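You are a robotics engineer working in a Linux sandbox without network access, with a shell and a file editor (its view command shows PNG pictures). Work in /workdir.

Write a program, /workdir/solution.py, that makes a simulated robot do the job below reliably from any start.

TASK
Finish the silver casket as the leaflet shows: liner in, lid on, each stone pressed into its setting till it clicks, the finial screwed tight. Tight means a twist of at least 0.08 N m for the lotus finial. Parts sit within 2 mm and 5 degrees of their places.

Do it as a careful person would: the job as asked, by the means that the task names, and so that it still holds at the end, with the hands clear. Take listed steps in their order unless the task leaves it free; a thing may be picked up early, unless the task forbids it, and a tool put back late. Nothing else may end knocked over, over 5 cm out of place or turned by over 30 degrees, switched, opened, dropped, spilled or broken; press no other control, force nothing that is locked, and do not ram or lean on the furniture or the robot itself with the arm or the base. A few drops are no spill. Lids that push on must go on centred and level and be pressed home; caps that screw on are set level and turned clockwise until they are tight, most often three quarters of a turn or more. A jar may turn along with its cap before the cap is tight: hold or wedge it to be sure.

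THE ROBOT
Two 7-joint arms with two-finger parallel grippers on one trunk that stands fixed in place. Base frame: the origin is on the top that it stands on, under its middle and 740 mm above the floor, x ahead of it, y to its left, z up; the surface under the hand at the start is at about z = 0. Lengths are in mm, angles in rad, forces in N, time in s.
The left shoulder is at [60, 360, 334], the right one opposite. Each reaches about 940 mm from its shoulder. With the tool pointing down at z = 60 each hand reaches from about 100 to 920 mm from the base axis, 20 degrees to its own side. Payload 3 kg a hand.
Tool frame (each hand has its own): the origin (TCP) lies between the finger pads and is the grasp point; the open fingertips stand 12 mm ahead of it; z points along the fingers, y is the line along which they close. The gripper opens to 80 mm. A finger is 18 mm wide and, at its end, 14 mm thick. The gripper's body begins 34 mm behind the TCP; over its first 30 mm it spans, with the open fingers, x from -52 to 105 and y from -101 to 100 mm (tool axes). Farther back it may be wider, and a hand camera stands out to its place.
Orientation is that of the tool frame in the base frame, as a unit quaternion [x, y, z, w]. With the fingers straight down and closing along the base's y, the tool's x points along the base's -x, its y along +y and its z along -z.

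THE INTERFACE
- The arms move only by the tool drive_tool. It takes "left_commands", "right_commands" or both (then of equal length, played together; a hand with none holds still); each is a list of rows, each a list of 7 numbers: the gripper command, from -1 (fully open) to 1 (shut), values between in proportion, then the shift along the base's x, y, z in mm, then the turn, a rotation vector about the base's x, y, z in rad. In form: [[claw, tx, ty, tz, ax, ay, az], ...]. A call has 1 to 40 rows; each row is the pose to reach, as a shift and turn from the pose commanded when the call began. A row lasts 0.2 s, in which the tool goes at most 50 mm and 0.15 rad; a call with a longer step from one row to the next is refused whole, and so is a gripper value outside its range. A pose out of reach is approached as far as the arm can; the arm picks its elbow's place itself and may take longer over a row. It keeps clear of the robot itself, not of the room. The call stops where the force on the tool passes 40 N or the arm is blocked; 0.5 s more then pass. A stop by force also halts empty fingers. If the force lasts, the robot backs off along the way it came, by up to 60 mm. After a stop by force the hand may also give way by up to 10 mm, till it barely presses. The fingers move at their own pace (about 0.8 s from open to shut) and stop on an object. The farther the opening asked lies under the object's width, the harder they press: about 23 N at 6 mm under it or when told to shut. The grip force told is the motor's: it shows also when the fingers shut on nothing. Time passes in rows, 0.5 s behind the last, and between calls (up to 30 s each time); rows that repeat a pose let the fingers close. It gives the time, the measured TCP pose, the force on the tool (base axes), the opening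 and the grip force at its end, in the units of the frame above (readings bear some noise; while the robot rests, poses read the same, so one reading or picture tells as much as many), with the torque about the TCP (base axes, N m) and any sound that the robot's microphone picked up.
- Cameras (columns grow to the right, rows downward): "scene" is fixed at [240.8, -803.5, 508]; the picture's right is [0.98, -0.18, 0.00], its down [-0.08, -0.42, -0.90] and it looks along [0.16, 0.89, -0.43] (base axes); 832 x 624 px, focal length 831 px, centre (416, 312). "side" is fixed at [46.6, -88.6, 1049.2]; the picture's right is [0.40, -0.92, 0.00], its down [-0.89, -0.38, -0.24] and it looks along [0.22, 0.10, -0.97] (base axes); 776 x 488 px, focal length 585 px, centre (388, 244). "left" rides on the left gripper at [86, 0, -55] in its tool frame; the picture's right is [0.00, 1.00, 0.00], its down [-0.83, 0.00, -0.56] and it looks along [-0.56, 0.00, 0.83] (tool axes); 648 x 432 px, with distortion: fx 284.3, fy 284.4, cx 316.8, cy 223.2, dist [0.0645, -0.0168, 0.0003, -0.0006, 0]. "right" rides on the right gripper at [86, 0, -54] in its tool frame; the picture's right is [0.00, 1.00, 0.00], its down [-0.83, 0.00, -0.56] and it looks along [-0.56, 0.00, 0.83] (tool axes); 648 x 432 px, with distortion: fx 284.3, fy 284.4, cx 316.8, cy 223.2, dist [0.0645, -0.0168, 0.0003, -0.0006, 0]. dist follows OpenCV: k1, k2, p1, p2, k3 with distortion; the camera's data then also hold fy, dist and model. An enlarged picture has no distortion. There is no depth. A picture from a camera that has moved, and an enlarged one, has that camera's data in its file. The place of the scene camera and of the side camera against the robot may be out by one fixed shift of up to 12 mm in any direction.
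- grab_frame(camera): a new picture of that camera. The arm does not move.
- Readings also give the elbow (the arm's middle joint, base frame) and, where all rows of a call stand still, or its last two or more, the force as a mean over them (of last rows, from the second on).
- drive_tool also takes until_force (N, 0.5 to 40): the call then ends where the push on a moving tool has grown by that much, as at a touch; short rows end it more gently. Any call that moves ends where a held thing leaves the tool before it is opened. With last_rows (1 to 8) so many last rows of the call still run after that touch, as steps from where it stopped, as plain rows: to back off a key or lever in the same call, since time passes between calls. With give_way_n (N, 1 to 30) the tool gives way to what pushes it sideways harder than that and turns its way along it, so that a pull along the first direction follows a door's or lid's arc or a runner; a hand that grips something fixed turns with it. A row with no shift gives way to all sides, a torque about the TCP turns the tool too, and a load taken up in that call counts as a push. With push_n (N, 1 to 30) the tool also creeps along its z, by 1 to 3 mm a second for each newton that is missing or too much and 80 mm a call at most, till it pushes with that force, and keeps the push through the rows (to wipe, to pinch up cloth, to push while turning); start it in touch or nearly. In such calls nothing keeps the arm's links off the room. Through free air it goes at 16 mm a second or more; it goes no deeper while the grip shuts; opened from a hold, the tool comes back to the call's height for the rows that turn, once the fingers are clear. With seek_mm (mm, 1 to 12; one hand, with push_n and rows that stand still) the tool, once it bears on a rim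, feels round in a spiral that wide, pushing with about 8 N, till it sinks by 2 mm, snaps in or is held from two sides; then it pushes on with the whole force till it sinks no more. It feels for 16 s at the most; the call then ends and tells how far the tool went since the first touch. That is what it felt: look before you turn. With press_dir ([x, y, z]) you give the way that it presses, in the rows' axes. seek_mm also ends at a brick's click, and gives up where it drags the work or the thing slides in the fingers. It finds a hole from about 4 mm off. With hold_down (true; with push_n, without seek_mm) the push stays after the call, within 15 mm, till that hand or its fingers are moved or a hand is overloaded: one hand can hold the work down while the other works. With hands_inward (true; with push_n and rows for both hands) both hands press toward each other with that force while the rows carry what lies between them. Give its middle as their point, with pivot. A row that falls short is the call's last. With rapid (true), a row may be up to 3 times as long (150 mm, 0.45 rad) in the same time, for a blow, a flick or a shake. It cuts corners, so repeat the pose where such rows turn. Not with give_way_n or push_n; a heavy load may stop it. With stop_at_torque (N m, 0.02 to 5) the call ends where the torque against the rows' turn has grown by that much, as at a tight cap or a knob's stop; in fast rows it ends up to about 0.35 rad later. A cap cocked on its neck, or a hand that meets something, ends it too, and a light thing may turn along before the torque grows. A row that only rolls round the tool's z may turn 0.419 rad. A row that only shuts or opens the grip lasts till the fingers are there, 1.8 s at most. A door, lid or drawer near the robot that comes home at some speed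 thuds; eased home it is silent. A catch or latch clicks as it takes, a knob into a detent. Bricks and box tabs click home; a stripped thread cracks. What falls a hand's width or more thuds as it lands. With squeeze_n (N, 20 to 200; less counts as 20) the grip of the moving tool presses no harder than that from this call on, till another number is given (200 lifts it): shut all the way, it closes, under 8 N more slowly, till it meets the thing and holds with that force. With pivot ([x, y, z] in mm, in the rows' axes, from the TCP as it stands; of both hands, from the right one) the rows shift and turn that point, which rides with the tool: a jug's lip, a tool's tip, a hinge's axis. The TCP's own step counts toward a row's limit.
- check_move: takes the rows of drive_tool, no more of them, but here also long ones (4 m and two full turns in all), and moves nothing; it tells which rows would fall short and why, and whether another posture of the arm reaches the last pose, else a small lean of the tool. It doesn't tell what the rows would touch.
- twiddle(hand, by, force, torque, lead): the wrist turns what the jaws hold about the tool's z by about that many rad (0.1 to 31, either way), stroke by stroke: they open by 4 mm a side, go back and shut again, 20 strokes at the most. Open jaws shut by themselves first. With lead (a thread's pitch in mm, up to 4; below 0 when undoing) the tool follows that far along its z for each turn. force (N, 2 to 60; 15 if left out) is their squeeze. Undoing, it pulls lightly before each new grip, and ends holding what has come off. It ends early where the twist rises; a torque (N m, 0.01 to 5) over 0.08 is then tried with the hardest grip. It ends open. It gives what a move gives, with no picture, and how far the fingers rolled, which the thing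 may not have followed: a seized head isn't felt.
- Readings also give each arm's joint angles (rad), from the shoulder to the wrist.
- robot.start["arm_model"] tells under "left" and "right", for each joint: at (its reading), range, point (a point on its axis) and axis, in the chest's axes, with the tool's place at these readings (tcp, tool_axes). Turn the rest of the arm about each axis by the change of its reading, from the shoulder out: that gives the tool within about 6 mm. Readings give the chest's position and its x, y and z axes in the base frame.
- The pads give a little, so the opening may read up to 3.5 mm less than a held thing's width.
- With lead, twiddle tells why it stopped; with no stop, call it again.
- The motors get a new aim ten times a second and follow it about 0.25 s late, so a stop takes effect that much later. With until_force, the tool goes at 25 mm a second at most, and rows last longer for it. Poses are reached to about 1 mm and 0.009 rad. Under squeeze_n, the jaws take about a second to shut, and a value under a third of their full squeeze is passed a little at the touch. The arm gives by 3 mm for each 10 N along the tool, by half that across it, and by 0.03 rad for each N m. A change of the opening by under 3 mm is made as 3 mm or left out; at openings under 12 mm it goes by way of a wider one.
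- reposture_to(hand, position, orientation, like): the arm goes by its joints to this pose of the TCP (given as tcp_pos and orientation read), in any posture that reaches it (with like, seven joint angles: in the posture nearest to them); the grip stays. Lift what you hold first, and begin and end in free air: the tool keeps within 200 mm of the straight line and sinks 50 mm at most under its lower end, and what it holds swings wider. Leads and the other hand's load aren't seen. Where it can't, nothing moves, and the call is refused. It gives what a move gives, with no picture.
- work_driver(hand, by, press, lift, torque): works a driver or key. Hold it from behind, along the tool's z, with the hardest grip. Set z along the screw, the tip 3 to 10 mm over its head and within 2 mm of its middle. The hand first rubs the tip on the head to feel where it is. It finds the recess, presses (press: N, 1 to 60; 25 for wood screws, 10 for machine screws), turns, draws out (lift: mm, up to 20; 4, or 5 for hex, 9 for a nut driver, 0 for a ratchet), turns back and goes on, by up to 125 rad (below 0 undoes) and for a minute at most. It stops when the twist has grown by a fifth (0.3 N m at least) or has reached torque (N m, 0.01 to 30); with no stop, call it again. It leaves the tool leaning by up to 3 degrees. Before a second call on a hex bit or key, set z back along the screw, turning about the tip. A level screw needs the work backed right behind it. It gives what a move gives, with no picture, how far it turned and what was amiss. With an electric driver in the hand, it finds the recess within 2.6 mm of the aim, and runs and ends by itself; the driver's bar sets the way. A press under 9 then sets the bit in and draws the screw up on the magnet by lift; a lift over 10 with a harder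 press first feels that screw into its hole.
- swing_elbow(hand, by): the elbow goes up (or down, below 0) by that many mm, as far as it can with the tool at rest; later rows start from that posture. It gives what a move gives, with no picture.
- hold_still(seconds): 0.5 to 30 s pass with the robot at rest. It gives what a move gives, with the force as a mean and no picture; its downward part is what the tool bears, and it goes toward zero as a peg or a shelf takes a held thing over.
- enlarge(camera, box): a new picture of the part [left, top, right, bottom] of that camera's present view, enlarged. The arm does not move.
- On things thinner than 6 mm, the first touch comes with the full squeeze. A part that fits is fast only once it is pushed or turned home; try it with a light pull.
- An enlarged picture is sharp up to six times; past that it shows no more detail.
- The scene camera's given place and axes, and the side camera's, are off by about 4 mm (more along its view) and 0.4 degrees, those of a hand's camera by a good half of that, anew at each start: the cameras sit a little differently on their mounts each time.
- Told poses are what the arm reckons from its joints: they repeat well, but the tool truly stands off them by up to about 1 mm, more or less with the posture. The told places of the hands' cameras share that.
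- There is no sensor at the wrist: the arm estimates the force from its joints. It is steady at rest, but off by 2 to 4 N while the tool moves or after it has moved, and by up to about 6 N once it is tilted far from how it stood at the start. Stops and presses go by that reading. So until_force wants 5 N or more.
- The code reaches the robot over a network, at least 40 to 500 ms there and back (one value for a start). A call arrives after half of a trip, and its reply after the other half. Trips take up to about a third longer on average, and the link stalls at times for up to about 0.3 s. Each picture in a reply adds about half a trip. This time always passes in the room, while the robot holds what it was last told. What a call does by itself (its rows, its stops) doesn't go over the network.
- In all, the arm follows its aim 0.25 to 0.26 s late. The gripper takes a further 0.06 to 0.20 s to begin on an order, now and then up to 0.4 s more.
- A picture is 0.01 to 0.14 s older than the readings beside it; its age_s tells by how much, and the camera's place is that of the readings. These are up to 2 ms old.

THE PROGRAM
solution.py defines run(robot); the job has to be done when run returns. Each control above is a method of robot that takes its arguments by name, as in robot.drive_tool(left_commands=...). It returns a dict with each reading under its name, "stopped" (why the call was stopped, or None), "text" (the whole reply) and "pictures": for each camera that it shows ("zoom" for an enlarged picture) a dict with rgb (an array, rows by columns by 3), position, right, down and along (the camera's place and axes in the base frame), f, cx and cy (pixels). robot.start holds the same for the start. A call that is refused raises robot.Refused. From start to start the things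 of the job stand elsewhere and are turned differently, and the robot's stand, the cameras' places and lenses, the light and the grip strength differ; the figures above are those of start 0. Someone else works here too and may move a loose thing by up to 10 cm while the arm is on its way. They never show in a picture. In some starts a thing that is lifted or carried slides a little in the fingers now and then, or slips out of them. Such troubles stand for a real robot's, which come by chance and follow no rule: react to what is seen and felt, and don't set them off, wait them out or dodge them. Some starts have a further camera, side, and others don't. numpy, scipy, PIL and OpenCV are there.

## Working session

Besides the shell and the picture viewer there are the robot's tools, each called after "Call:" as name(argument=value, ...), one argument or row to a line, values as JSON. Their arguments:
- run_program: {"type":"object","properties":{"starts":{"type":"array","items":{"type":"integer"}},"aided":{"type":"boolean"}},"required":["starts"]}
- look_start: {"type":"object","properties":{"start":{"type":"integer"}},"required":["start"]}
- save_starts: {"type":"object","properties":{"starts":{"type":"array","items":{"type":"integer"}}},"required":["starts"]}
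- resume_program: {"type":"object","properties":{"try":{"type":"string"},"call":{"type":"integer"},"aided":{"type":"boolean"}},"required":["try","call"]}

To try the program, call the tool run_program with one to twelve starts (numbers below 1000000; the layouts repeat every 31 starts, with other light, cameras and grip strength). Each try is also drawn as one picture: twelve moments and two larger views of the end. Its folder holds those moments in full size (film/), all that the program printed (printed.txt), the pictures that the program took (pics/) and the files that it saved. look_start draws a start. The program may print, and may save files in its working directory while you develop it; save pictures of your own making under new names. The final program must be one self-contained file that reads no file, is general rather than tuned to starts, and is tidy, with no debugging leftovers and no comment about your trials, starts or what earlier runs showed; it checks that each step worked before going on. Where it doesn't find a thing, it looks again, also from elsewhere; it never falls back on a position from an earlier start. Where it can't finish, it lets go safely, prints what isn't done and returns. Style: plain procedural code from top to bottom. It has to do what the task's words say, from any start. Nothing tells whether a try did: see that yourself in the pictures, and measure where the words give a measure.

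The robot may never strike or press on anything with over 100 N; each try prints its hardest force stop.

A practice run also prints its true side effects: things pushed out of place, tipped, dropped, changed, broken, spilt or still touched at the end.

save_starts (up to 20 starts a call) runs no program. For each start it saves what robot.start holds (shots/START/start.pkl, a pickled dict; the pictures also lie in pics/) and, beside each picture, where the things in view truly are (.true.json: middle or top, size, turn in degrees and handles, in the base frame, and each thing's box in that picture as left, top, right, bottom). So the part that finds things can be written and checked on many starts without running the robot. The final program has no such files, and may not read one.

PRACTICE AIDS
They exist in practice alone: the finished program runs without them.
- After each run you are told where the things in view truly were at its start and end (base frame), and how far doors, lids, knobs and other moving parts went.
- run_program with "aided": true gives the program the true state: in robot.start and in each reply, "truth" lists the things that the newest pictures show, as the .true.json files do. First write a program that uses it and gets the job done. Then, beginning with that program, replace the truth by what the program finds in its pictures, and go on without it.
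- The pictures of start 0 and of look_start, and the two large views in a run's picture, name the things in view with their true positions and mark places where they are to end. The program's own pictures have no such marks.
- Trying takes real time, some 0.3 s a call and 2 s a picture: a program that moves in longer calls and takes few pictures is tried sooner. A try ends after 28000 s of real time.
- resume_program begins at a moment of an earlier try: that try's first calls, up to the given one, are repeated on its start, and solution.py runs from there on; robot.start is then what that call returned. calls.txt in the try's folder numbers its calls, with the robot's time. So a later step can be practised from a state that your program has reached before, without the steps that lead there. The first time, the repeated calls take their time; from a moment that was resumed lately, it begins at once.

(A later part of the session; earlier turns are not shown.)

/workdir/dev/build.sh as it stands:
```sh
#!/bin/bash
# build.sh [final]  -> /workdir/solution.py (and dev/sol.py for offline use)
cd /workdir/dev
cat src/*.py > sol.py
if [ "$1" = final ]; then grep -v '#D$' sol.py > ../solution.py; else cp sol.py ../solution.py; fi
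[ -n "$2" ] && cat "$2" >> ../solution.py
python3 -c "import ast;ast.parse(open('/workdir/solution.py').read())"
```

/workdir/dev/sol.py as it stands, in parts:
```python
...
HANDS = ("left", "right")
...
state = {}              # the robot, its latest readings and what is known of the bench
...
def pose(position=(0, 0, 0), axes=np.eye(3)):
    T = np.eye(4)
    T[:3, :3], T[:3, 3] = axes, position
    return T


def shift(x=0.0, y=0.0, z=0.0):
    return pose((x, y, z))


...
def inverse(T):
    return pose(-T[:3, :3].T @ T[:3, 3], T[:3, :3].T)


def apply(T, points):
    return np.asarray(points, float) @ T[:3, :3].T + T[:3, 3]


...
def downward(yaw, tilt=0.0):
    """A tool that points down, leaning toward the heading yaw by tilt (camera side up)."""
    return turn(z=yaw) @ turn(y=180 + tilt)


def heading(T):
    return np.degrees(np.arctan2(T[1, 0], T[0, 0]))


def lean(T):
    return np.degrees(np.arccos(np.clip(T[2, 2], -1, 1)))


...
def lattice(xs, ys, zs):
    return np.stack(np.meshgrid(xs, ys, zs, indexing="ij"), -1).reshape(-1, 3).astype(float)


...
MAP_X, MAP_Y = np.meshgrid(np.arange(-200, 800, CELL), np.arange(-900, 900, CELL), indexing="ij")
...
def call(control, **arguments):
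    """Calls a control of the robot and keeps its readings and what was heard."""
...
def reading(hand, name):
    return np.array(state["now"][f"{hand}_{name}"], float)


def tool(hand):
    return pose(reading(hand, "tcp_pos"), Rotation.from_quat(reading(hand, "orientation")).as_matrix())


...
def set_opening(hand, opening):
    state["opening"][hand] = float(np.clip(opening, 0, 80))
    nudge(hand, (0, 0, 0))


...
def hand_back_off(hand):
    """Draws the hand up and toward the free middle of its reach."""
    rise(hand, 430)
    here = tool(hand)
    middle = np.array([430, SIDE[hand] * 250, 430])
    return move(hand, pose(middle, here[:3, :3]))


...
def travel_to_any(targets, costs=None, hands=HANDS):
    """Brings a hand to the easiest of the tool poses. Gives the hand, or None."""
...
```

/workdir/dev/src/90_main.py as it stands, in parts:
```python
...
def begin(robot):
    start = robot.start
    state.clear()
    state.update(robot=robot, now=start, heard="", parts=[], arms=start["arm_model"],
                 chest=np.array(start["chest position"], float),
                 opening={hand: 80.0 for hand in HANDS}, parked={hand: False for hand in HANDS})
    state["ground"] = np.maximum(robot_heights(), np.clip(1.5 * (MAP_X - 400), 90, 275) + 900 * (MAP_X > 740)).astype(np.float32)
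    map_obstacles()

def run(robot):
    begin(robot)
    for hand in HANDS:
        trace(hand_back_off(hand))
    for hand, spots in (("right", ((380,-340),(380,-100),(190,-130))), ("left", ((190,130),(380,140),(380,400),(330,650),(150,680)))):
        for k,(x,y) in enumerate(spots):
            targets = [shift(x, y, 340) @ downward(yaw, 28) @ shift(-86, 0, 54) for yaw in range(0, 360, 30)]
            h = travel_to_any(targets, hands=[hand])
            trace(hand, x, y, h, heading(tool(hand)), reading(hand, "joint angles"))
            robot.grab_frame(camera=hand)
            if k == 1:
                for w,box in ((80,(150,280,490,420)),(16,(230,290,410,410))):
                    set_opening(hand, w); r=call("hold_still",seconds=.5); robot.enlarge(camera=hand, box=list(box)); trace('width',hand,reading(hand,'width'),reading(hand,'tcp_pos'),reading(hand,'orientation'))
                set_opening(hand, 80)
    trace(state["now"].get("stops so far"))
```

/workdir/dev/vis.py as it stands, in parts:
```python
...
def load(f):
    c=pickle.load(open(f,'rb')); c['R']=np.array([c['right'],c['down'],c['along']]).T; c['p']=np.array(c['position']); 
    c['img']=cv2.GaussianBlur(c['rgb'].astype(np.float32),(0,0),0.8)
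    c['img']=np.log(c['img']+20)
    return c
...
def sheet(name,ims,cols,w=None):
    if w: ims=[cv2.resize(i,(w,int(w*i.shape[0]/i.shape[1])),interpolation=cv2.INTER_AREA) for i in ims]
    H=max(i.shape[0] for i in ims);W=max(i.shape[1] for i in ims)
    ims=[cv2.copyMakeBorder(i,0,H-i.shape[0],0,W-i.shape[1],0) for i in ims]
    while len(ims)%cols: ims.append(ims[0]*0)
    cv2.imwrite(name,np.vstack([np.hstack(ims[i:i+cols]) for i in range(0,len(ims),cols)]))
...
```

View /workdir/v/m.png

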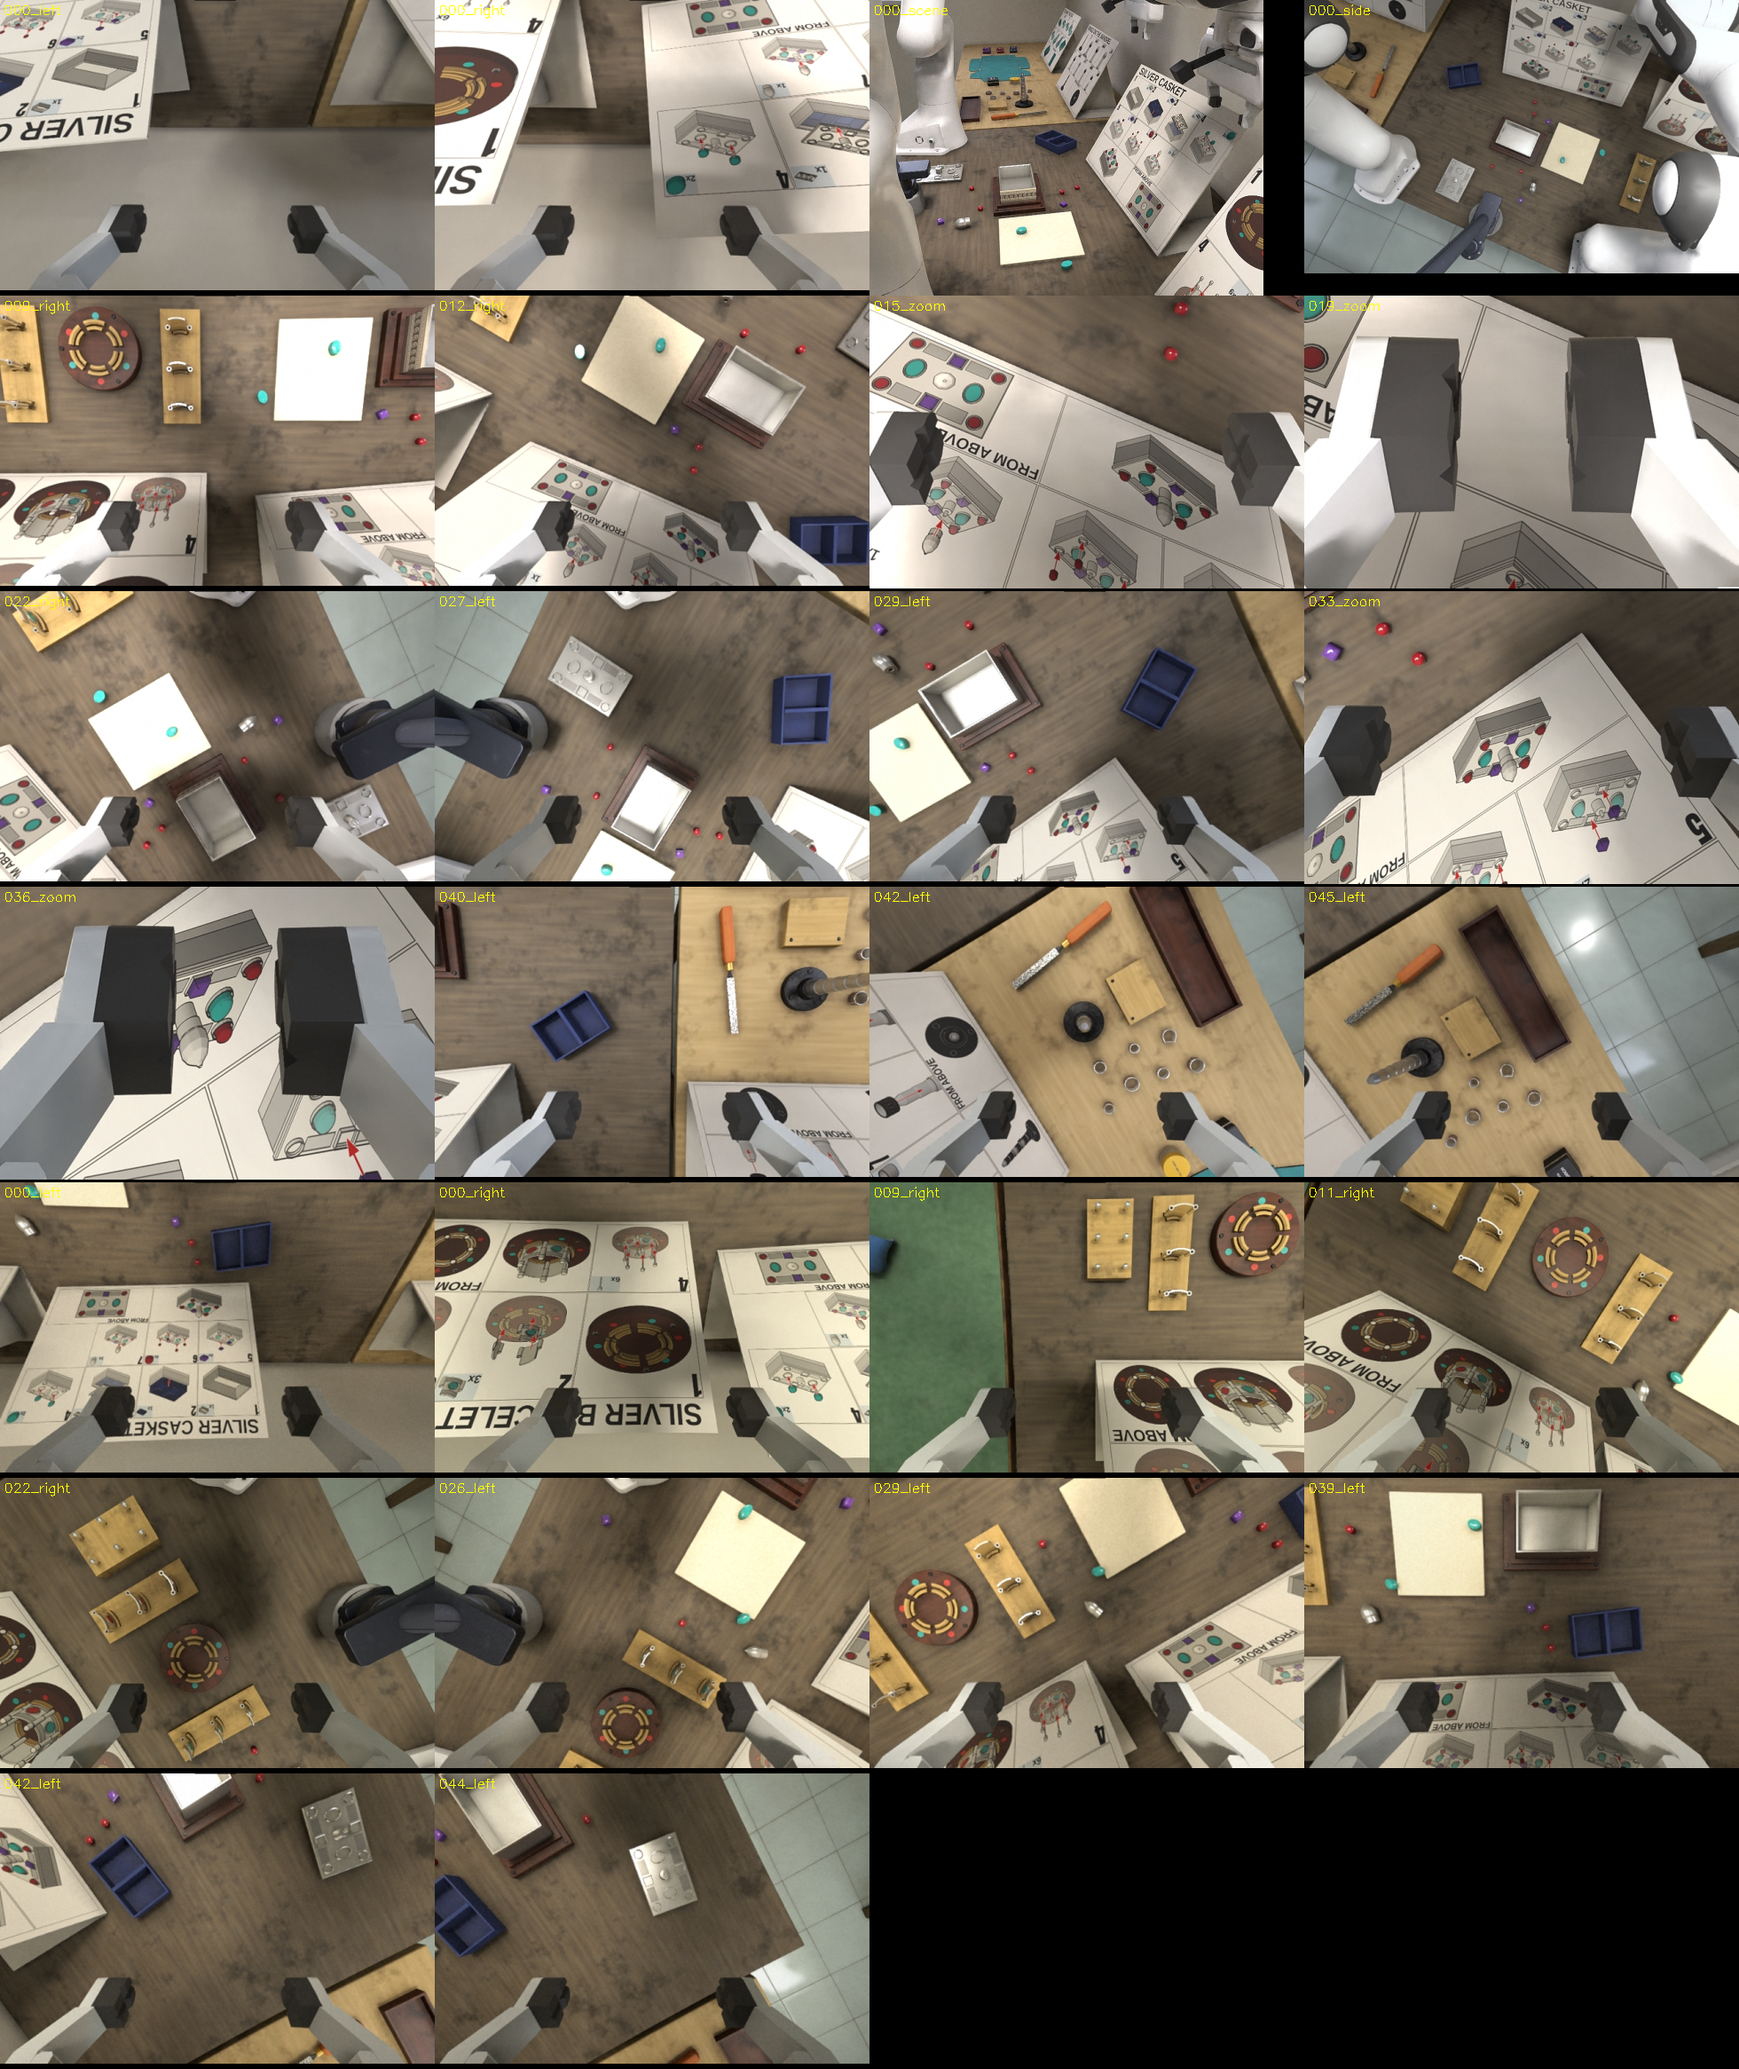

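```bash
cd /workdir/dev
cat > src/99_trace.py <<'EOF'
np.set_printoptions(precision=2, suppress=True, linewidth=200)  #D
def trace(*words):  #D
    line = " ".join([f"[{state.get('now',{}).get('time_s',0):6.1f}]"] + [str(round(float(w), 2) if isinstance(w, (float, np.floating)) else w) for w in words])  #D
    if state.get("offline"): print(line)  #D
    else: open("trace.txt", "a").write(line + "\n")  #D
def show(T): return np.r_[T[:3, 3], heading(T), lean(T)]  #D
EOF
python3 - <<'EOF'
s=open('src/90_main.py').read()
s=s[:s.index('def run')]+'''def run(robot):
    begin(robot)
    for hand in HANDS:
        trace(hand_back_off(hand))
    for hand, spots in (("right", ((370,-330),(370,-90),(180,-150))), ("left", ((180,150),(370,150),(370,400),(260,620)))):
        for k,(x,y) in enumerate(spots):
            targets = [shift(x, y, 370) @ downward(yaw, 28) @ shift(-86, 0, 54) for yaw in range(0, 360, 30)]
            h = travel_to_any(targets, hands=[hand])
            trace(hand, x, y, h, heading(tool(hand)), reading(hand, "joint angles"))
            if k == 0:
                for w,box in ((80,(140,270,500,425)),(8,(240,280,400,415))):
                    set_opening(hand, w); r=call("hold_still",seconds=.5); robot.enlarge(camera=hand, box=list(box)); trace('width',hand,reading(hand,'width'))
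            robot.grab_frame(camera=hand)
    trace(state["now"].get("stops so far"))
'''
open('src/90_main.py','w').write(s)
EOF
./build.sh
```

```text
(no output)
```

Call:
run_program(
  starts=[0,1,3,6,10,11,12,14,19,25,28,30],
  aided=true,
)

```text
start 0: the program ran to its end; ended at 47 s after 32 calls; force stops 0; side effects: none; picture: runs/013_start0/film.png
truly, at the start (base frame, mm): velvet liner middle [398.0, 268.0, 14.0], turned -57.0 degrees; casket lid middle [68.0, 142.0, 16.0], turned 178.0 degrees; oval turquoise middle [261.0, -146.0, 14.0], turned -81.0 degrees; oval turquoise middle [335.0, -256.0, 5.0], turned -69.0 degrees; square amethyst middle [92.0, -72.0, 5.0], turned -76.0 degrees; square amethyst middle [365.0, -56.0, 5.0], turned -150.0 degrees; round garnet middle [411.0, 11.0, 5.0], turned 170.0 degrees; round garnet middle [370.0, -3.0, 5.0], turned 136.0 degrees; round garnet middle [154.0, 54.0, 5.0], turned 59.0 degrees; round garnet middle [176.0, -38.0, 5.0], turned 106.0 degrees; lotus finial middle [138.0, -94.0, 11.0], turned 11.0 degrees; leaflet middle [583.0, -44.0, 133.0], turned -84.0 degrees; leaflet middle [564.0, -560.0, 133.0], turned -90.0 degrees; teal-stone link middle [353.0, -392.0, 25.0], turned -90.0 degrees; sorting board middle [295.0, -162.0, 4.0], turned -90.0 degrees; teal-stone link middle [293.0, -392.0, 25.0], turned -90.0 degrees
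truly, at the end (base frame, mm): velvet liner middle [398.0, 268.0, 14.0], turned -57.0 degrees; casket lid middle [68.0, 142.0, 16.0], turned 178.0 degrees; oval turquoise middle [261.0, -146.0, 14.0], turned -81.0 degrees; oval turquoise middle [335.0, -256.0, 5.0], turned -69.0 degrees; square amethyst middle [92.0, -72.0, 5.0], turned -76.0 degrees; square amethyst middle [365.0, -56.0, 5.0], turned -150.0 degrees; round garnet middle [411.0, 11.0, 5.0], turned 170.0 degrees; round garnet middle [370.0, -3.0, 5.0], turned 136.0 degrees; round garnet middle [154.0, 54.0, 5.0], turned 59.0 degrees; round garnet middle [176.0, -38.0, 5.0], turned 106.0 degrees; lotus finial middle [138.0, -94.0, 11.0], turned 11.0 degrees; hand file middle [309.0, 534.0, 8.0], turned 8.0 degrees; file tray middle [130.0, 640.0, 7.0], turned -90.0 degrees; leaflet middle [594.0, 680.0, 133.0], turned -90.0 degrees

start 1: the program ran to its end; ended at 39 s after 32 calls; force stops 0; side effects: none; picture: runs/013_start1/film.png
truly, at the start (base frame, mm): velvet liner middle [119.0, 74.0, 14.0], turned -109.0 degrees; casket lid middle [261.0, 318.0, 16.0], turned 21.0 degrees; oval turquoise middle [225.0, 191.0, 6.0], turned 123.0 degrees; oval turquoise middle [403.0, -29.0, 6.0], turned 19.0 degrees; square amethyst middle [360.0, -12.0, 5.0], turned -127.0 degrees; square amethyst middle [202.0, -249.0, 5.0], turned 152.0 degrees; round garnet middle [171.0, -158.0, 5.0], turned -102.0 degrees; round garnet middle [100.0, -200.0, 5.0], turned -137.0 degrees; round garnet middle [145.0, -34.0, 5.0], turned -135.0 degrees; round garnet middle [275.0, 160.0, 5.0], turned -81.0 degrees; lotus finial middle [122.0, -83.0, 11.0], turned -52.0 degrees; leaflet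 middle [587.0, 121.0, 133.0], turned -86.0 degrees; teal-stone link middle [353.0, -342.0, 25.0], turned -90.0 degrees; silver casket middle [263.0, 60.0, 32.0], turned -90.0 degrees; sorting board middle [283.0, -125.0, 4.0], turned -90.0 degrees; teal-stone link middle [293.0, -342.0, 25.0], turned -90.0 degrees
truly, at the end (base frame, mm): velvet liner middle [119.0, 74.0, 14.0], turned -109.0 degrees; casket lid middle [261.0, 318.0, 16.0], turned 21.0 degrees; oval turquoise middle [225.0, 191.0, 6.0], turned 123.0 degrees; oval turquoise middle [403.0, -29.0, 6.0], turned 19.0 degrees; square amethyst middle [360.0, -12.0, 5.0], turned -127.0 degrees; square amethyst middle [202.0, -249.0, 5.0], turned 152.0 degrees; round garnet middle [171.0, -158.0, 5.0], turned -102.0 degrees; round garnet middle [100.0, -200.0, 5.0], turned -137.0 degrees; round garnet middle [145.0, -34.0, 5.0], turned -135.0 degrees; round garnet middle [275.0, 160.0, 5.0], turned -81.0 degrees; lotus finial middle [122.0, -83.0, 11.0], turned -52.0 degrees; hand file middle [309.0, 584.0, 8.0], turned 8.0 degrees; file tray middle [130.0, 690.0, 7.0], turned -90.0 degrees; leaflet middle [594.0, 730.0, 133.0], turned -90.0 degrees

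start 3: the program ran to its end; ended at 37 s after 32 calls; force stops 0; side effects: none; picture: runs/013_start3/film.png
truly, at the start (base frame, mm): velvet liner middle [270.0, 268.0, 14.0], turned -26.0 degrees; casket lid middle [311.0, 413.0, 16.0], turned 83.0 degrees; oval turquoise middle [250.0, -210.0, 6.0], turned -156.0 degrees; oval turquoise middle [309.0, 73.0, 6.0], turned -86.0 degrees; square amethyst middle [352.0, 89.0, 5.0], turned 28.0 degrees; square amethyst middle [60.0, 117.0, 5.0], turned -94.0 degrees; round garnet middle [384.0, 22.0, 5.0], turned 119.0 degrees; round garnet middle [214.0, -202.0, 5.0], turned 44.0 degrees; round garnet middle [80.0, 220.0, 5.0], turned 176.0 degrees; round garnet middle [14.0, -153.0, 5.0], turned -42.0 degrees; lotus finial middle [359.0, -98.0, 11.0], turned 168.0 degrees; leaflet middle [547.0, 113.0, 133.0], turned -81.0 degrees; leaflet middle [514.0, -460.0, 133.0], turned -90.0 degrees; teal-stone link middle [303.0, -292.0, 25.0], turned -90.0 degrees; sorting board middle [233.0, -75.0, 4.0], turned -90.0 degrees
truly, at the end (base frame, mm): velvet liner middle [270.0, 268.0, 14.0], turned -26.0 degrees; casket lid middle [311.0, 413.0, 16.0], turned 83.0 degrees; oval turquoise middle [250.0, -210.0, 6.0], turned -156.0 degrees; oval turquoise middle [309.0, 73.0, 6.0], turned -86.0 degrees; square amethyst middle [352.0, 89.0, 5.0], turned 28.0 degrees; square amethyst middle [60.0, 117.0, 5.0], turned -94.0 degrees; round garnet middle [384.0, 22.0, 5.0], turned 119.0 degrees; round garnet middle [214.0, -202.0, 5.0], turned 44.0 degrees; round garnet middle [80.0, 220.0, 5.0], turned 176.0 degrees; round garnet middle [14.0, -153.0, 5.0], turned -42.0 degrees; lotus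 finial middle [359.0, -98.0, 11.0], turned 168.0 degrees; hand file middle [259.0, 634.0, 8.0], turned 8.0 degrees; leaflet middle [544.0, 780.0, 133.0], turned -90.0 degrees; file tray middle [80.0, 740.0, 7.0], turned -90.0 degrees

start 6: the program ran to its end; ended at 44 s after 32 calls; force stops 0; side effects: none; picture: runs/013_start6/film.png
truly, at the start (base frame, mm): velvet liner middle [254.0, 347.0, 14.0], turned 147.0 degrees; casket lid middle [405.0, 389.0, 16.0], turned 0.0 degrees; oval turquoise middle [405.0, 256.0, 6.0], turned 129.0 degrees; oval turquoise middle [227.0, 2.0, 14.0], turned 176.0 degrees; square amethyst middle [455.0, -55.0, 5.0], turned 133.0 degrees; square amethyst middle [134.0, -172.0, 5.0], turned -21.0 degrees; round garnet middle [145.0, 72.0, 5.0], turned -179.0 degrees; round garnet middle [334.0, -202.0, 5.0], turned -143.0 degrees; round garnet middle [421.0, -83.0, 5.0], turned 13.0 degrees; round garnet middle [52.0, 108.0, 5.0], turned -28.0 degrees; lotus finial middle [443.0, 71.0, 11.0], turned -113.0 degrees; leaflet middle [586.0, 97.0, 133.0], turned -91.0 degrees; leaflet middle [594.0, 780.0, 133.0], turned -90.0 degrees; sorting board middle [294.0, -67.0, 4.0], turned -90.0 degrees; hand file middle [309.0, 634.0, 8.0], turned 8.0 degrees; silver casket middle [263.0, 110.0, 32.0], turned -90.0 degrees
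truly, at the end (base frame, mm): velvet liner middle [254.0, 347.0, 14.0], turned 147.0 degrees; casket lid middle [405.0, 389.0, 16.0], turned 0.0 degrees; oval turquoise middle [405.0, 256.0, 6.0], turned 129.0 degrees; oval turquoise middle [227.0, 2.0, 14.0], turned 176.0 degrees; square amethyst middle [455.0, -55.0, 5.0], turned 133.0 degrees; square amethyst middle [134.0, -172.0, 5.0], turned -21.0 degrees; round garnet middle [145.0, 72.0, 5.0], turned -179.0 degrees; round garnet middle [334.0, -202.0, 5.0], turned -143.0 degrees; round garnet middle [421.0, -83.0, 5.0], turned 13.0 degrees; round garnet middle [52.0, 108.0, 5.0], turned -28.0 degrees; lotus finial middle [443.0, 71.0, 11.0], turned -113.0 degrees; hand file middle [309.0, 634.0, 8.0], turned 8.0 degrees; file tray middle [130.0, 740.0, 7.0], turned -90.0 degrees; leaflet middle [594.0, 780.0, 133.0], turned -90.0 degrees

start 10: the program ran to its end; ended at 42 s after 32 calls; force stops 0; side effects: none; picture: runs/013_start10/film.png
truly, at the start (base frame, mm): velvet liner middle [24.0, 152.0, 14.0], turned 44.0 degrees; casket lid middle [240.0, 392.0, 16.0], turned 150.0 degrees; oval turquoise middle [206.0, -229.0, 6.0], turned -122.0 degrees; oval turquoise middle [203.0, -42.0, 6.0], turned 122.0 degrees; square amethyst middle [328.0, 138.0, 5.0], turned -95.0 degrees; square amethyst middle [103.0, 28.0, 5.0], turned -57.0 degrees; round garnet middle [131.0, 130.0, 5.0], turned 94.0 degrees; round garnet middle [89.0, -226.0, 5.0], turned 43.0 degrees; round garnet middle [311.0, 91.0, 5.0], turned 102.0 degrees; round garnet middle [108.0, -120.0, 5.0], turned -86.0 degrees; lotus finial middle [294.0, 223.0, 11.0], turned 56.0 degrees; leaflet middle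 [532.0, 63.0, 133.0], turned -90.0 degrees; leaflet middle [544.0, 730.0, 133.0], turned -90.0 degrees; hand file middle [259.0, 584.0, 8.0], turned 8.0 degrees; silver casket middle [213.0, 60.0, 32.0], turned -90.0 degrees; sorting board middle [233.0, -125.0, 4.0], turned -90.0 degrees
truly, at the end (base frame, mm): velvet liner middle [24.0, 152.0, 14.0], turned 44.0 degrees; casket lid middle [240.0, 392.0, 16.0], turned 150.0 degrees; oval turquoise middle [206.0, -229.0, 6.0], turned -122.0 degrees; oval turquoise middle [203.0, -42.0, 6.0], turned 122.0 degrees; square amethyst middle [328.0, 138.0, 5.0], turned -95.0 degrees; square amethyst middle [103.0, 28.0, 5.0], turned -57.0 degrees; round garnet middle [131.0, 130.0, 5.0], turned 94.0 degrees; round garnet middle [89.0, -226.0, 5.0], turned 43.0 degrees; round garnet middle [311.0, 91.0, 5.0], turned 102.0 degrees; round garnet middle [108.0, -120.0, 5.0], turned -86.0 degrees; lotus finial middle [294.0, 223.0, 11.0], turned 56.0 degrees; hand file middle [259.0, 584.0, 8.0], turned 8.0 degrees; leaflet middle [544.0, 730.0, 133.0], turned -90.0 degrees; file tray middle [80.0, 690.0, 7.0], turned -90.0 degrees

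start 11: the program ran to its end; ended at 55 s after 32 calls; force stops 0; side effects: none; picture: runs/013_start11/film.png
truly, at the start (base frame, mm): velvet liner middle [71.0, 150.0, 14.0], turned -48.0 degrees; casket lid middle [332.0, 293.0, 16.0], turned -106.0 degrees; oval turquoise middle [224.0, -267.0, 6.0], turned 144.0 degrees; oval turquoise middle [112.0, 11.0, 6.0], turned 138.0 degrees; square amethyst middle [159.0, 19.0, 5.0], turned 78.0 degrees; square amethyst middle [62.0, -93.0, 5.0], turned -49.0 degrees; round garnet middle [174.0, -82.0, 5.0], turned 111.0 degrees; round garnet middle [109.0, -123.0, 5.0], turned 171.0 degrees; lotus finial middle [392.0, 180.0, 11.0], turned 8.0 degrees; leaflet middle [551.0, 149.0, 133.0], turned -98.0 degrees
truly, at the end (base frame, mm): velvet liner middle [71.0, 150.0, 14.0], turned -48.0 degrees; casket lid middle [332.0, 293.0, 16.0], turned -106.0 degrees; oval turquoise middle [224.0, -267.0, 6.0], turned 144.0 degrees; oval turquoise middle [112.0, 11.0, 6.0], turned 138.0 degrees; square amethyst middle [159.0, 19.0, 5.0], turned 78.0 degrees; square amethyst middle [62.0, -93.0, 5.0], turned -49.0 degrees; round garnet middle [174.0, -82.0, 5.0], turned 111.0 degrees; round garnet middle [109.0, -123.0, 5.0], turned 171.0 degrees; lotus finial middle [392.0, 180.0, 11.0], turned 8.0 degrees; hand file middle [309.0, 584.0, 8.0], turned 8.0 degrees; file tray middle [130.0, 690.0, 7.0], turned -90.0 degrees; leaflet middle [594.0, 730.0, 133.0], turned -90.0 degrees

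start 12: the program ran to its end; ended at 42 s after 32 calls; force stops 0; side effects: none; picture: runs/013_start12/film.png
truly, at the start (base frame, mm): velvet liner middle [373.0, 397.0, 14.0], turned -176.0 degrees; casket lid middle [125.0, 552.0, 16.0], turned -77.0 degrees; oval turquoise middle [396.0, 257.0, 6.0], turned -165.0 degrees; oval turquoise middle [262.0, 132.0, 14.0], turned -8.0 degrees; square amethyst middle [364.0, -22.0, 5.0], turned 58.0 degrees; square amethyst middle [267.0, 383.0, 5.0], turned 72.0 degrees; round garnet middle [83.0, 133.0, 5.0], turned -176.0 degrees; round garnet middle [410.0, 218.0, 5.0], turned 152.0 degrees; round garnet middle [416.0, 51.0, 5.0], turned -86.0 degrees; round garnet middle [374.0, 305.0, 5.0], turned 49.0 degrees; lotus finial middle [174.0, 217.0, 10.0], turned -59.0 degrees; leaflet middle [567.0, 289.0, 133.0], turned -94.0 degrees; sorting board middle [319.0, 88.0, 4.0], turned -83.0 degrees; hand file middle [309.0, 784.0, 8.0], turned 8.0 degrees; teal-stone link middle [353.0, -142.0, 25.0], turned -90.0 degrees; leaflet middle [564.0, -310.0, 133.0], turned -90.0 degrees
truly, at the end (base frame, mm): velvet liner middle [373.0, 397.0, 14.0], turned -176.0 degrees; casket lid middle [125.0, 552.0, 16.0], turned -77.0 degrees; oval turquoise middle [396.0, 257.0, 6.0], turned -165.0 degrees; oval turquoise middle [262.0, 132.0, 14.0], turned -8.0 degrees; square amethyst middle [364.0, -22.0, 5.0], turned 58.0 degrees; square amethyst middle [267.0, 383.0, 5.0], turned 72.0 degrees; round garnet middle [83.0, 133.0, 5.0], turned -176.0 degrees; round garnet middle [410.0, 218.0, 5.0], turned 152.0 degrees; round garnet middle [416.0, 51.0, 5.0], turned -86.0 degrees; round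 garnet middle [374.0, 305.0, 5.0], turned 49.0 degrees; lotus finial middle [174.0, 217.0, 10.0], turned -59.0 degrees; hand file middle [309.0, 784.0, 8.0], turned 8.0 degrees; file tray middle [130.0, 890.0, 7.0], turned -90.0 degrees; leaflet middle [594.0, 930.0, 133.0], turned -90.0 degrees

start 14: the program ran to its end; ended at 52 s after 32 calls; force stops 0; side effects: none; picture: runs/013_start14/film.png
truly, at the start (base frame, mm): velvet liner middle [363.0, 221.0, 14.0], turned 20.0 degrees; casket lid middle [347.0, 342.0, 16.0], turned -9.0 degrees; oval turquoise middle [142.0, 90.0, 6.0], turned 149.0 degrees; oval turquoise middle [354.0, 111.0, 6.0], turned 101.0 degrees; square amethyst middle [442.0, -109.0, 5.0], turned 154.0 degrees; square amethyst middle [141.0, -18.0, 5.0], turned 17.0 degrees; round garnet middle [64.0, -113.0, 5.0], turned -151.0 degrees; round garnet middle [120.0, -102.0, 5.0], turned 119.0 degrees; round garnet middle [174.0, -48.0, 5.0], turned -11.0 degrees; round garnet middle [294.0, -131.0, 13.0], turned 20.0 degrees; lotus finial middle [257.0, -35.0, 10.0], turned 90.0 degrees; leaflet middle [594.0, 78.0, 133.0], turned -92.0 degrees; teal-stone link middle [353.0, -342.0, 25.0], turned -90.0 degrees; sorting board middle [283.0, -125.0, 4.0], turned -90.0 degrees; teal-stone link middle [293.0, -342.0, 25.0], turned -90.0 degrees; link rest middle [290.0, -342.0, 7.0], turned -90.0 degrees
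truly, at the end (base frame, mm): velvet liner middle [363.0, 221.0, 14.0], turned 20.0 degrees; casket lid middle [347.0, 342.0, 16.0], turned -9.0 degrees; oval turquoise middle [142.0, 90.0, 6.0], turned 149.0 degrees; oval turquoise middle [354.0, 111.0, 6.0], turned 101.0 degrees; square amethyst middle [442.0, -109.0, 5.0], turned 154.0 degrees; square amethyst middle [141.0, -18.0, 5.0], turned 17.0 degrees; round garnet middle [64.0, -113.0, 5.0], turned -151.0 degrees; round garnet middle [120.0, -102.0, 5.0], turned 119.0 degrees; round garnet middle [174.0, -48.0, 5.0], turned -11.0 degrees; round garnet middle [294.0, -131.0, 13.0], turned 20.0 degrees; lotus finial middle [257.0, -35.0, 10.0], turned 90.0 degrees; hand file middle [309.0, 584.0, 8.0], turned 8.0 degrees; file tray middle [130.0, 690.0, 7.0], turned -90.0 degrees; leaflet middle [594.0, 730.0, 133.0], turned -90.0 degrees

start 19: the program ran to its end; ended at 47 s after 32 calls; force stops 0; side effects: none; picture: runs/013_start19/film.png
truly, at the start (base frame, mm): velvet liner middle [99.0, 152.0, 14.0], turned -87.0 degrees; casket lid middle [214.0, 372.0, 16.0], turned 39.0 degrees; oval turquoise middle [415.0, 193.0, 6.0], turned -42.0 degrees; oval turquoise middle [154.0, -192.0, 6.0], turned -63.0 degrees; square amethyst middle [398.0, 131.0, 5.0], turned -49.0 degrees; square amethyst middle [419.0, -5.0, 5.0], turned 40.0 degrees; round garnet middle [286.0, -173.0, 5.0], turned -169.0 degrees; round garnet middle [147.0, -2.0, 5.0], turned 92.0 degrees; round garnet middle [247.0, -61.0, 13.0], turned -33.0 degrees; lotus finial middle [435.0, -126.0, 11.0], turned -147.0 degrees; leaflet middle [583.0, 6.0, 133.0], turned -90.0 degrees; leaflet middle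 [564.0, -460.0, 133.0], turned -90.0 degrees; teal-stone link middle [353.0, -292.0, 25.0], turned -90.0 degrees; hand file middle [309.0, 634.0, 8.0], turned 8.0 degrees; sorting board middle [298.0, -59.0, 4.0], turned -83.0 degrees; leaflet middle [594.0, 780.0, 133.0], turned -90.0 degrees
truly, at the end (base frame, mm): velvet liner middle [99.0, 152.0, 14.0], turned -87.0 degrees; casket lid middle [214.0, 372.0, 16.0], turned 39.0 degrees; oval turquoise middle [415.0, 193.0, 6.0], turned -42.0 degrees; oval turquoise middle [154.0, -192.0, 6.0], turned -63.0 degrees; square amethyst middle [398.0, 131.0, 5.0], turned -49.0 degrees; square amethyst middle [419.0, -5.0, 5.0], turned 40.0 degrees; round garnet middle [286.0, -173.0, 5.0], turned -169.0 degrees; round garnet middle [147.0, -2.0, 5.0], turned 92.0 degrees; round garnet middle [247.0, -61.0, 13.0], turned -33.0 degrees; lotus finial middle [435.0, -126.0, 11.0], turned -147.0 degrees; hand file middle [309.0, 634.0, 8.0], turned 8.0 degrees; file tray middle [130.0, 740.0, 7.0], turned -90.0 degrees; leaflet middle [594.0, 780.0, 133.0], turned -90.0 degrees

start 25: the program ran to its end; ended at 54 s after 32 calls; force stops 0; side effects: none; picture: runs/013_start25/film.png
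truly, at the start (base frame, mm): velvet liner middle [401.0, 204.0, 14.0], turned -93.0 degrees; casket lid middle [322.0, 333.0, 16.0], turned 180.0 degrees; oval turquoise middle [213.0, 290.0, 6.0], turned -113.0 degrees; oval turquoise middle [424.0, 95.0, 6.0], turned -167.0 degrees; square amethyst middle [360.0, 112.0, 5.0], turned 155.0 degrees; square amethyst middle [93.0, -113.0, 5.0], turned 81.0 degrees; round garnet middle [26.0, 91.0, 5.0], turned 37.0 degrees; round garnet middle [150.0, 130.0, 5.0], turned -116.0 degrees; round garnet middle [354.0, 80.0, 5.0], turned 33.0 degrees; round garnet middle [352.0, -138.0, 5.0], turned -96.0 degrees; lotus finial middle [240.0, -96.0, 19.0], turned 165.0 degrees; leaflet middle [583.0, 240.0, 133.0], turned -91.0 degrees; hand file middle [309.0, 684.0, 8.0], turned 8.0 degrees
truly, at the end (base frame, mm): velvet liner middle [401.0, 204.0, 14.0], turned -93.0 degrees; casket lid middle [322.0, 333.0, 16.0], turned 180.0 degrees; oval turquoise middle [213.0, 290.0, 6.0], turned -113.0 degrees; oval turquoise middle [424.0, 95.0, 6.0], turned -167.0 degrees; square amethyst middle [360.0, 112.0, 5.0], turned 155.0 degrees; square amethyst middle [93.0, -113.0, 5.0], turned 81.0 degrees; round garnet middle [26.0, 91.0, 5.0], turned 37.0 degrees; round garnet middle [150.0, 130.0, 5.0], turned -116.0 degrees; round garnet middle [354.0, 80.0, 5.0], turned 33.0 degrees; round garnet middle [352.0, -138.0, 5.0], turned -96.0 degrees; lotus finial middle [240.0, -96.0, 19.0], turned 165.0 degrees; hand file middle [309.0, 684.0, 8.0], turned 8.0 degrees; file tray middle [130.0, 790.0, 7.0], turned -90.0 degrees; leaflet middle [594.0, 830.0, 133.0], turned -90.0 degrees

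start 28: the program ran to its end; ended at 45 s after 32 calls; force stops 0; side effects: none; picture: runs/013_start28/film.png
truly, at the start (base frame, mm): velvet liner middle [425.0, 551.0, 14.0], turned -83.0 degrees; casket lid middle [102.0, 658.0, 16.0], turned 80.0 degrees; oval turquoise middle [345.0, 194.0, 10.0], turned 154.0 degrees; oval turquoise middle [252.0, 335.0, 14.0], turned 168.0 degrees; square amethyst middle [64.0, 217.0, 5.0], turned -44.0 degrees; square amethyst middle [383.0, 427.0, 5.0], turned 18.0 degrees; round garnet middle [454.0, 464.0, 5.0], turned -174.0 degrees; round garnet middle [417.0, 454.0, 5.0], turned -27.0 degrees; round garnet middle [167.0, 518.0, 5.0], turned 29.0 degrees; round garnet middle [260.0, 136.0, 5.0], turned -163.0 degrees; lotus finial middle [392.0, 156.0, 11.0], turned 21.0 degrees; leaflet middle [564.0, -110.0, 133.0], turned -90.0 degrees; teal-stone link middle [353.0, 58.0, 25.0], turned -90.0 degrees; leaflet middle [600.0, 369.0, 133.0], turned -88.0 degrees; teal-stone link middle [293.0, 58.0, 25.0], turned -90.0 degrees; silver casket middle [263.0, 460.0, 32.0], turned -90.0 degrees
truly, at the end (base frame, mm): velvet liner middle [425.0, 551.0, 14.0], turned -83.0 degrees; casket lid middle [102.0, 658.0, 16.0], turned 80.0 degrees; oval turquoise middle [345.0, 194.0, 10.0], turned 154.0 degrees; oval turquoise middle [252.0, 335.0, 14.0], turned 168.0 degrees; square amethyst middle [64.0, 217.0, 5.0], turned -44.0 degrees; square amethyst middle [383.0, 427.0, 5.0], turned 18.0 degrees; round garnet middle [454.0, 464.0, 5.0], turned -174.0 degrees; round garnet middle [417.0, 454.0, 5.0], turned -27.0 degrees; round garnet middle [167.0, 518.0, 5.0], turned 29.0 degrees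; round garnet middle [260.0, 136.0, 5.0], turned -163.0 degrees; lotus finial middle [392.0, 156.0, 11.0], turned 21.0 degrees; silver casket middle [263.0, 460.0, 32.0], turned -90.0 degrees; hand file middle [309.0, 984.0, 8.0], turned 8.0 degrees

start 30: the program ran to its end; ended at 44 s after 32 calls; force stops 0; side effects: none; picture: runs/013_start30/film.png
truly, at the start (base frame, mm): velvet liner middle [215.0, 178.0, 14.0], turned 164.0 degrees; casket lid middle [207.0, 346.0, 16.0], turned 133.0 degrees; oval turquoise middle [92.0, 14.0, 6.0], turned 86.0 degrees; oval turquoise middle [160.0, -287.0, 6.0], turned 123.0 degrees; square amethyst middle [259.0, -126.0, 13.0], turned 39.0 degrees; square amethyst middle [175.0, -116.0, 13.0], turned 147.0 degrees; round garnet middle [218.0, -321.0, 5.0], turned 58.0 degrees; round garnet middle [320.0, -40.0, 5.0], turned -165.0 degrees; round garnet middle [250.0, -270.0, 5.0], turned -28.0 degrees; round garnet middle [124.0, 114.0, 5.0], turned -23.0 degrees; lotus finial middle [260.0, -316.0, 11.0], turned 80.0 degrees; leaflet middle [466.0, -50.0, 133.0], turned -96.0 degrees; leaflet middle [514.0, -560.0, 133.0], turned -90.0 degrees; teal-stone link middle [303.0, -392.0, 25.0], turned -90.0 degrees; teal-stone link middle [243.0, -392.0, 25.0], turned -90.0 degrees; link rest middle [240.0, -392.0, 7.0], turned -90.0 degrees
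truly, at the end (base frame, mm): velvet liner middle [215.0, 178.0, 14.0], turned 164.0 degrees; casket lid middle [207.0, 346.0, 16.0], turned 133.0 degrees; oval turquoise middle [92.0, 14.0, 6.0], turned 86.0 degrees; oval turquoise middle [160.0, -287.0, 6.0], turned 123.0 degrees; square amethyst middle [259.0, -126.0, 13.0], turned 39.0 degrees; square amethyst middle [175.0, -116.0, 13.0], turned 147.0 degrees; round garnet middle [218.0, -321.0, 5.0], turned 58.0 degrees; round garnet middle [320.0, -40.0, 5.0], turned -165.0 degrees; round garnet middle [250.0, -270.0, 5.0], turned -28.0 degrees; round garnet middle [124.0, 114.0, 5.0], turned -23.0 degrees; lotus finial middle [260.0, -316.0, 11.0], turned 80.0 degrees; hand file middle [259.0, 534.0, 8.0], turned 8.0 degrees; leaflet middle [544.0, 680.0, 133.0], turned -90.0 degrees; file tray middle [80.0, 640.0, 7.0], turned -90.0 degrees
```

```bash
cd /workdir/dev
cat > src/40_see.py <<'EOF'
# ---------------------------------------------------------------- pictures

def told_camera(picture):
    return pose(picture["position"], np.array([picture["right"], picture["down"], picture["along"]]).T)


def make_view(hand, picture):
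    """A hand camera's picture, with the tool's pose and the calibrated camera's pose."""
    holder = told_camera(picture) @ inverse(state["told mount"][hand])
    smooth = cv2.GaussianBlur(np.asarray(picture["rgb"], np.float32), (0, 0), 0.8)
    return dict(picture, hand=hand, tool=holder, camera=holder @ state["mount"][hand],
                opening=float(reading(hand, "width")), log=np.log(smooth + 12))


def project(view, points):
    """Where points of the base frame fall in a view, in pixels."""
    seen = apply(inverse(view["camera"]), points)
    depth = np.maximum(seen[..., 2], 1)
    x, y = seen[..., 0] / depth, seen[..., 1] / depth
    if view.get("dist") is not None:
        k1, k2, p1, p2, k3 = view["dist"]
        r2 = np.minimum(x * x + y * y, 2.5)
        gain = 1 + r2 * (k1 + r2 * (k2 + r2 * k3))
        x, y = (x * gain + 2 * p1 * x * y + p2 * (r2 + 2 * x * x),
                y * gain + 2 * p2 * x * y + p1 * (r2 + 2 * y * y))
    return np.stack([view["cx"] + view["f"] * x, view["cy"] + view.get("fy", view["f"]) * y], -1) - 0.5


def sample(image, pixels):
    """The image's values at an array of pixels (rows by columns by 2)."""
    return cv2.remap(image, pixels.astype(np.float32), None, cv2.INTER_LINEAR, borderMode=cv2.BORDER_REPLICATE)


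def unobstructed(view):
    """The part of a view that the hand's own fingers leave free."""
    mask = np.zeros(view["log"].shape[:2], np.uint8)
    mask[5:-3, 4:-4] = 1
    inner = view["opening"] / 2 - 2
    for side in (1, -1):
        for block in (lattice([-11, 11], [inner, inner + 19], [-9, 12]),
                      np.vstack([lattice([-11, 11], [inner + 8, inner + 21], [-5]),
                                 lattice([-12, 12], [inner + 14, inner + 32], [-40])])):
            outline = project(view, apply(view["tool"], block * [1, side, 1]))
            cv2.fillConvexPoly(mask, cv2.convexHull(outline.astype(np.int32)), 0)
    return mask


def wide_view(hand):
    return make_view(hand, call("grab_frame", camera=hand)["pictures"][hand])


def close_view(hand, centre, radius):
    """An enlarged view of a ball of that radius."""
    lens = dict(state["lens"][hand], camera=tool(hand) @ state["mount"][hand])
    ball = np.array(centre) + radius * np.vstack([lens["camera"][:3, :2].T, -lens["camera"][:3, :2].T])
    pixels = project(lens, ball)
    size = np.array(lens["rgb"].shape[1::-1])
    low = np.clip(pixels.min(0), 0, size - 40)
    high = np.clip(pixels.max(0), low + 40, size)
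    reply = call("enlarge", camera=hand, box=[int(v) for v in (*low, *high)])
    return make_view(hand, reply["pictures"]["zoom"])


EOF
python3 - <<'EOF'
s=open('src/90_main.py').read()
s=s.replace('''    state["ground"] = np''','''    state["lens"] = {hand: start["pictures"][hand] for hand in HANDS}
    state["told mount"] = {hand: inverse(tool(hand)) @ told_camera(state["lens"][hand]) for hand in HANDS}
    state["mount"] = dict(state["told mount"])
    state["ground"] = np''')
open('src/90_main.py','w').write(s)
EOF
./build.sh
cat > off.py <<'EOF'
import sol,pickle,time,types,json,glob,os,re,numpy as np,cv2
from sol import *
from vis import sheet
def start(n):
    begin(types.SimpleNamespace(start=pickle.load(open('/workdir/shots/%d/start.pkl'%n,'rb')))); state['offline']=True
def pic(f):
    f=os.path.splitext(f)[0]; c=json.load(open(f+'.json')); c['rgb']=cv2.imread(f+'.png')[:,:,::-1].copy(); return c
def view(f,hand,w):
    state['now']=dict(state['now'],**{hand+'_width':w}); return make_view(hand,pic(f))
def surveyed(n,run='013'):
    start(n); fs=[f for f in sorted(glob.glob('/workdir/runs/%s_start%d/pics/*.png'%(run,n))) if '/000_' not in f and 'zoom' not in f]
    return [view(f,'left' if 'left' in f else 'right',8) for f in fs]
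def truth(n):
    out={}
    for f in glob.glob('/workdir/shots/%d/pics/*.true.json'%n):
        for t in json.load(open(f))['things']: out[(t['name'],tuple(t['centre']))]=t
    return list(out.values())
SET=[0,1,3,6,10,11,12,14,19,25,28,30]
EOF
cat > t.py <<'EOF'
from off import *
ims=[]
for n in SET:
    vs=surveyed(n); L=[];M=[]
    for v in vs:
        P=np.dstack([MAP_X,MAP_Y,0*MAP_X]); uv=project(v,P)
        m=cv2.remap(unobstructed(v),uv.astype(np.float32),None,cv2.INTER_NEAREST)
        L.append(sample(v['log'],uv)); M.append(m>0)
    L=np.array(L);M=np.array(M)
    # nearest view
    D=np.array([np.hypot(MAP_X-v['camera'][0,3],MAP_Y-v['camera'][1,3]) for v in vs])+1e4*~M
    o=np.take_along_axis(L,D.argmin(0)[None,...,None],0)[0]
    o=(np.exp(o)-12).clip(0,255).astype(np.uint8)*M.any(0)[...,None]
    ims.append(o[60:440,180:870,::-1][::-1,::-1].astype(np.uint8))
    if n==0: sheet('../v/m2.png',[v['rgb'][:,:,::-1]//(2-unobstructed(v))[...,None] for v in vs[:4]],2)
sheet('../v/m.png',ims,3,660)
EOF
python3 t.py
```

```text
(no output)
```

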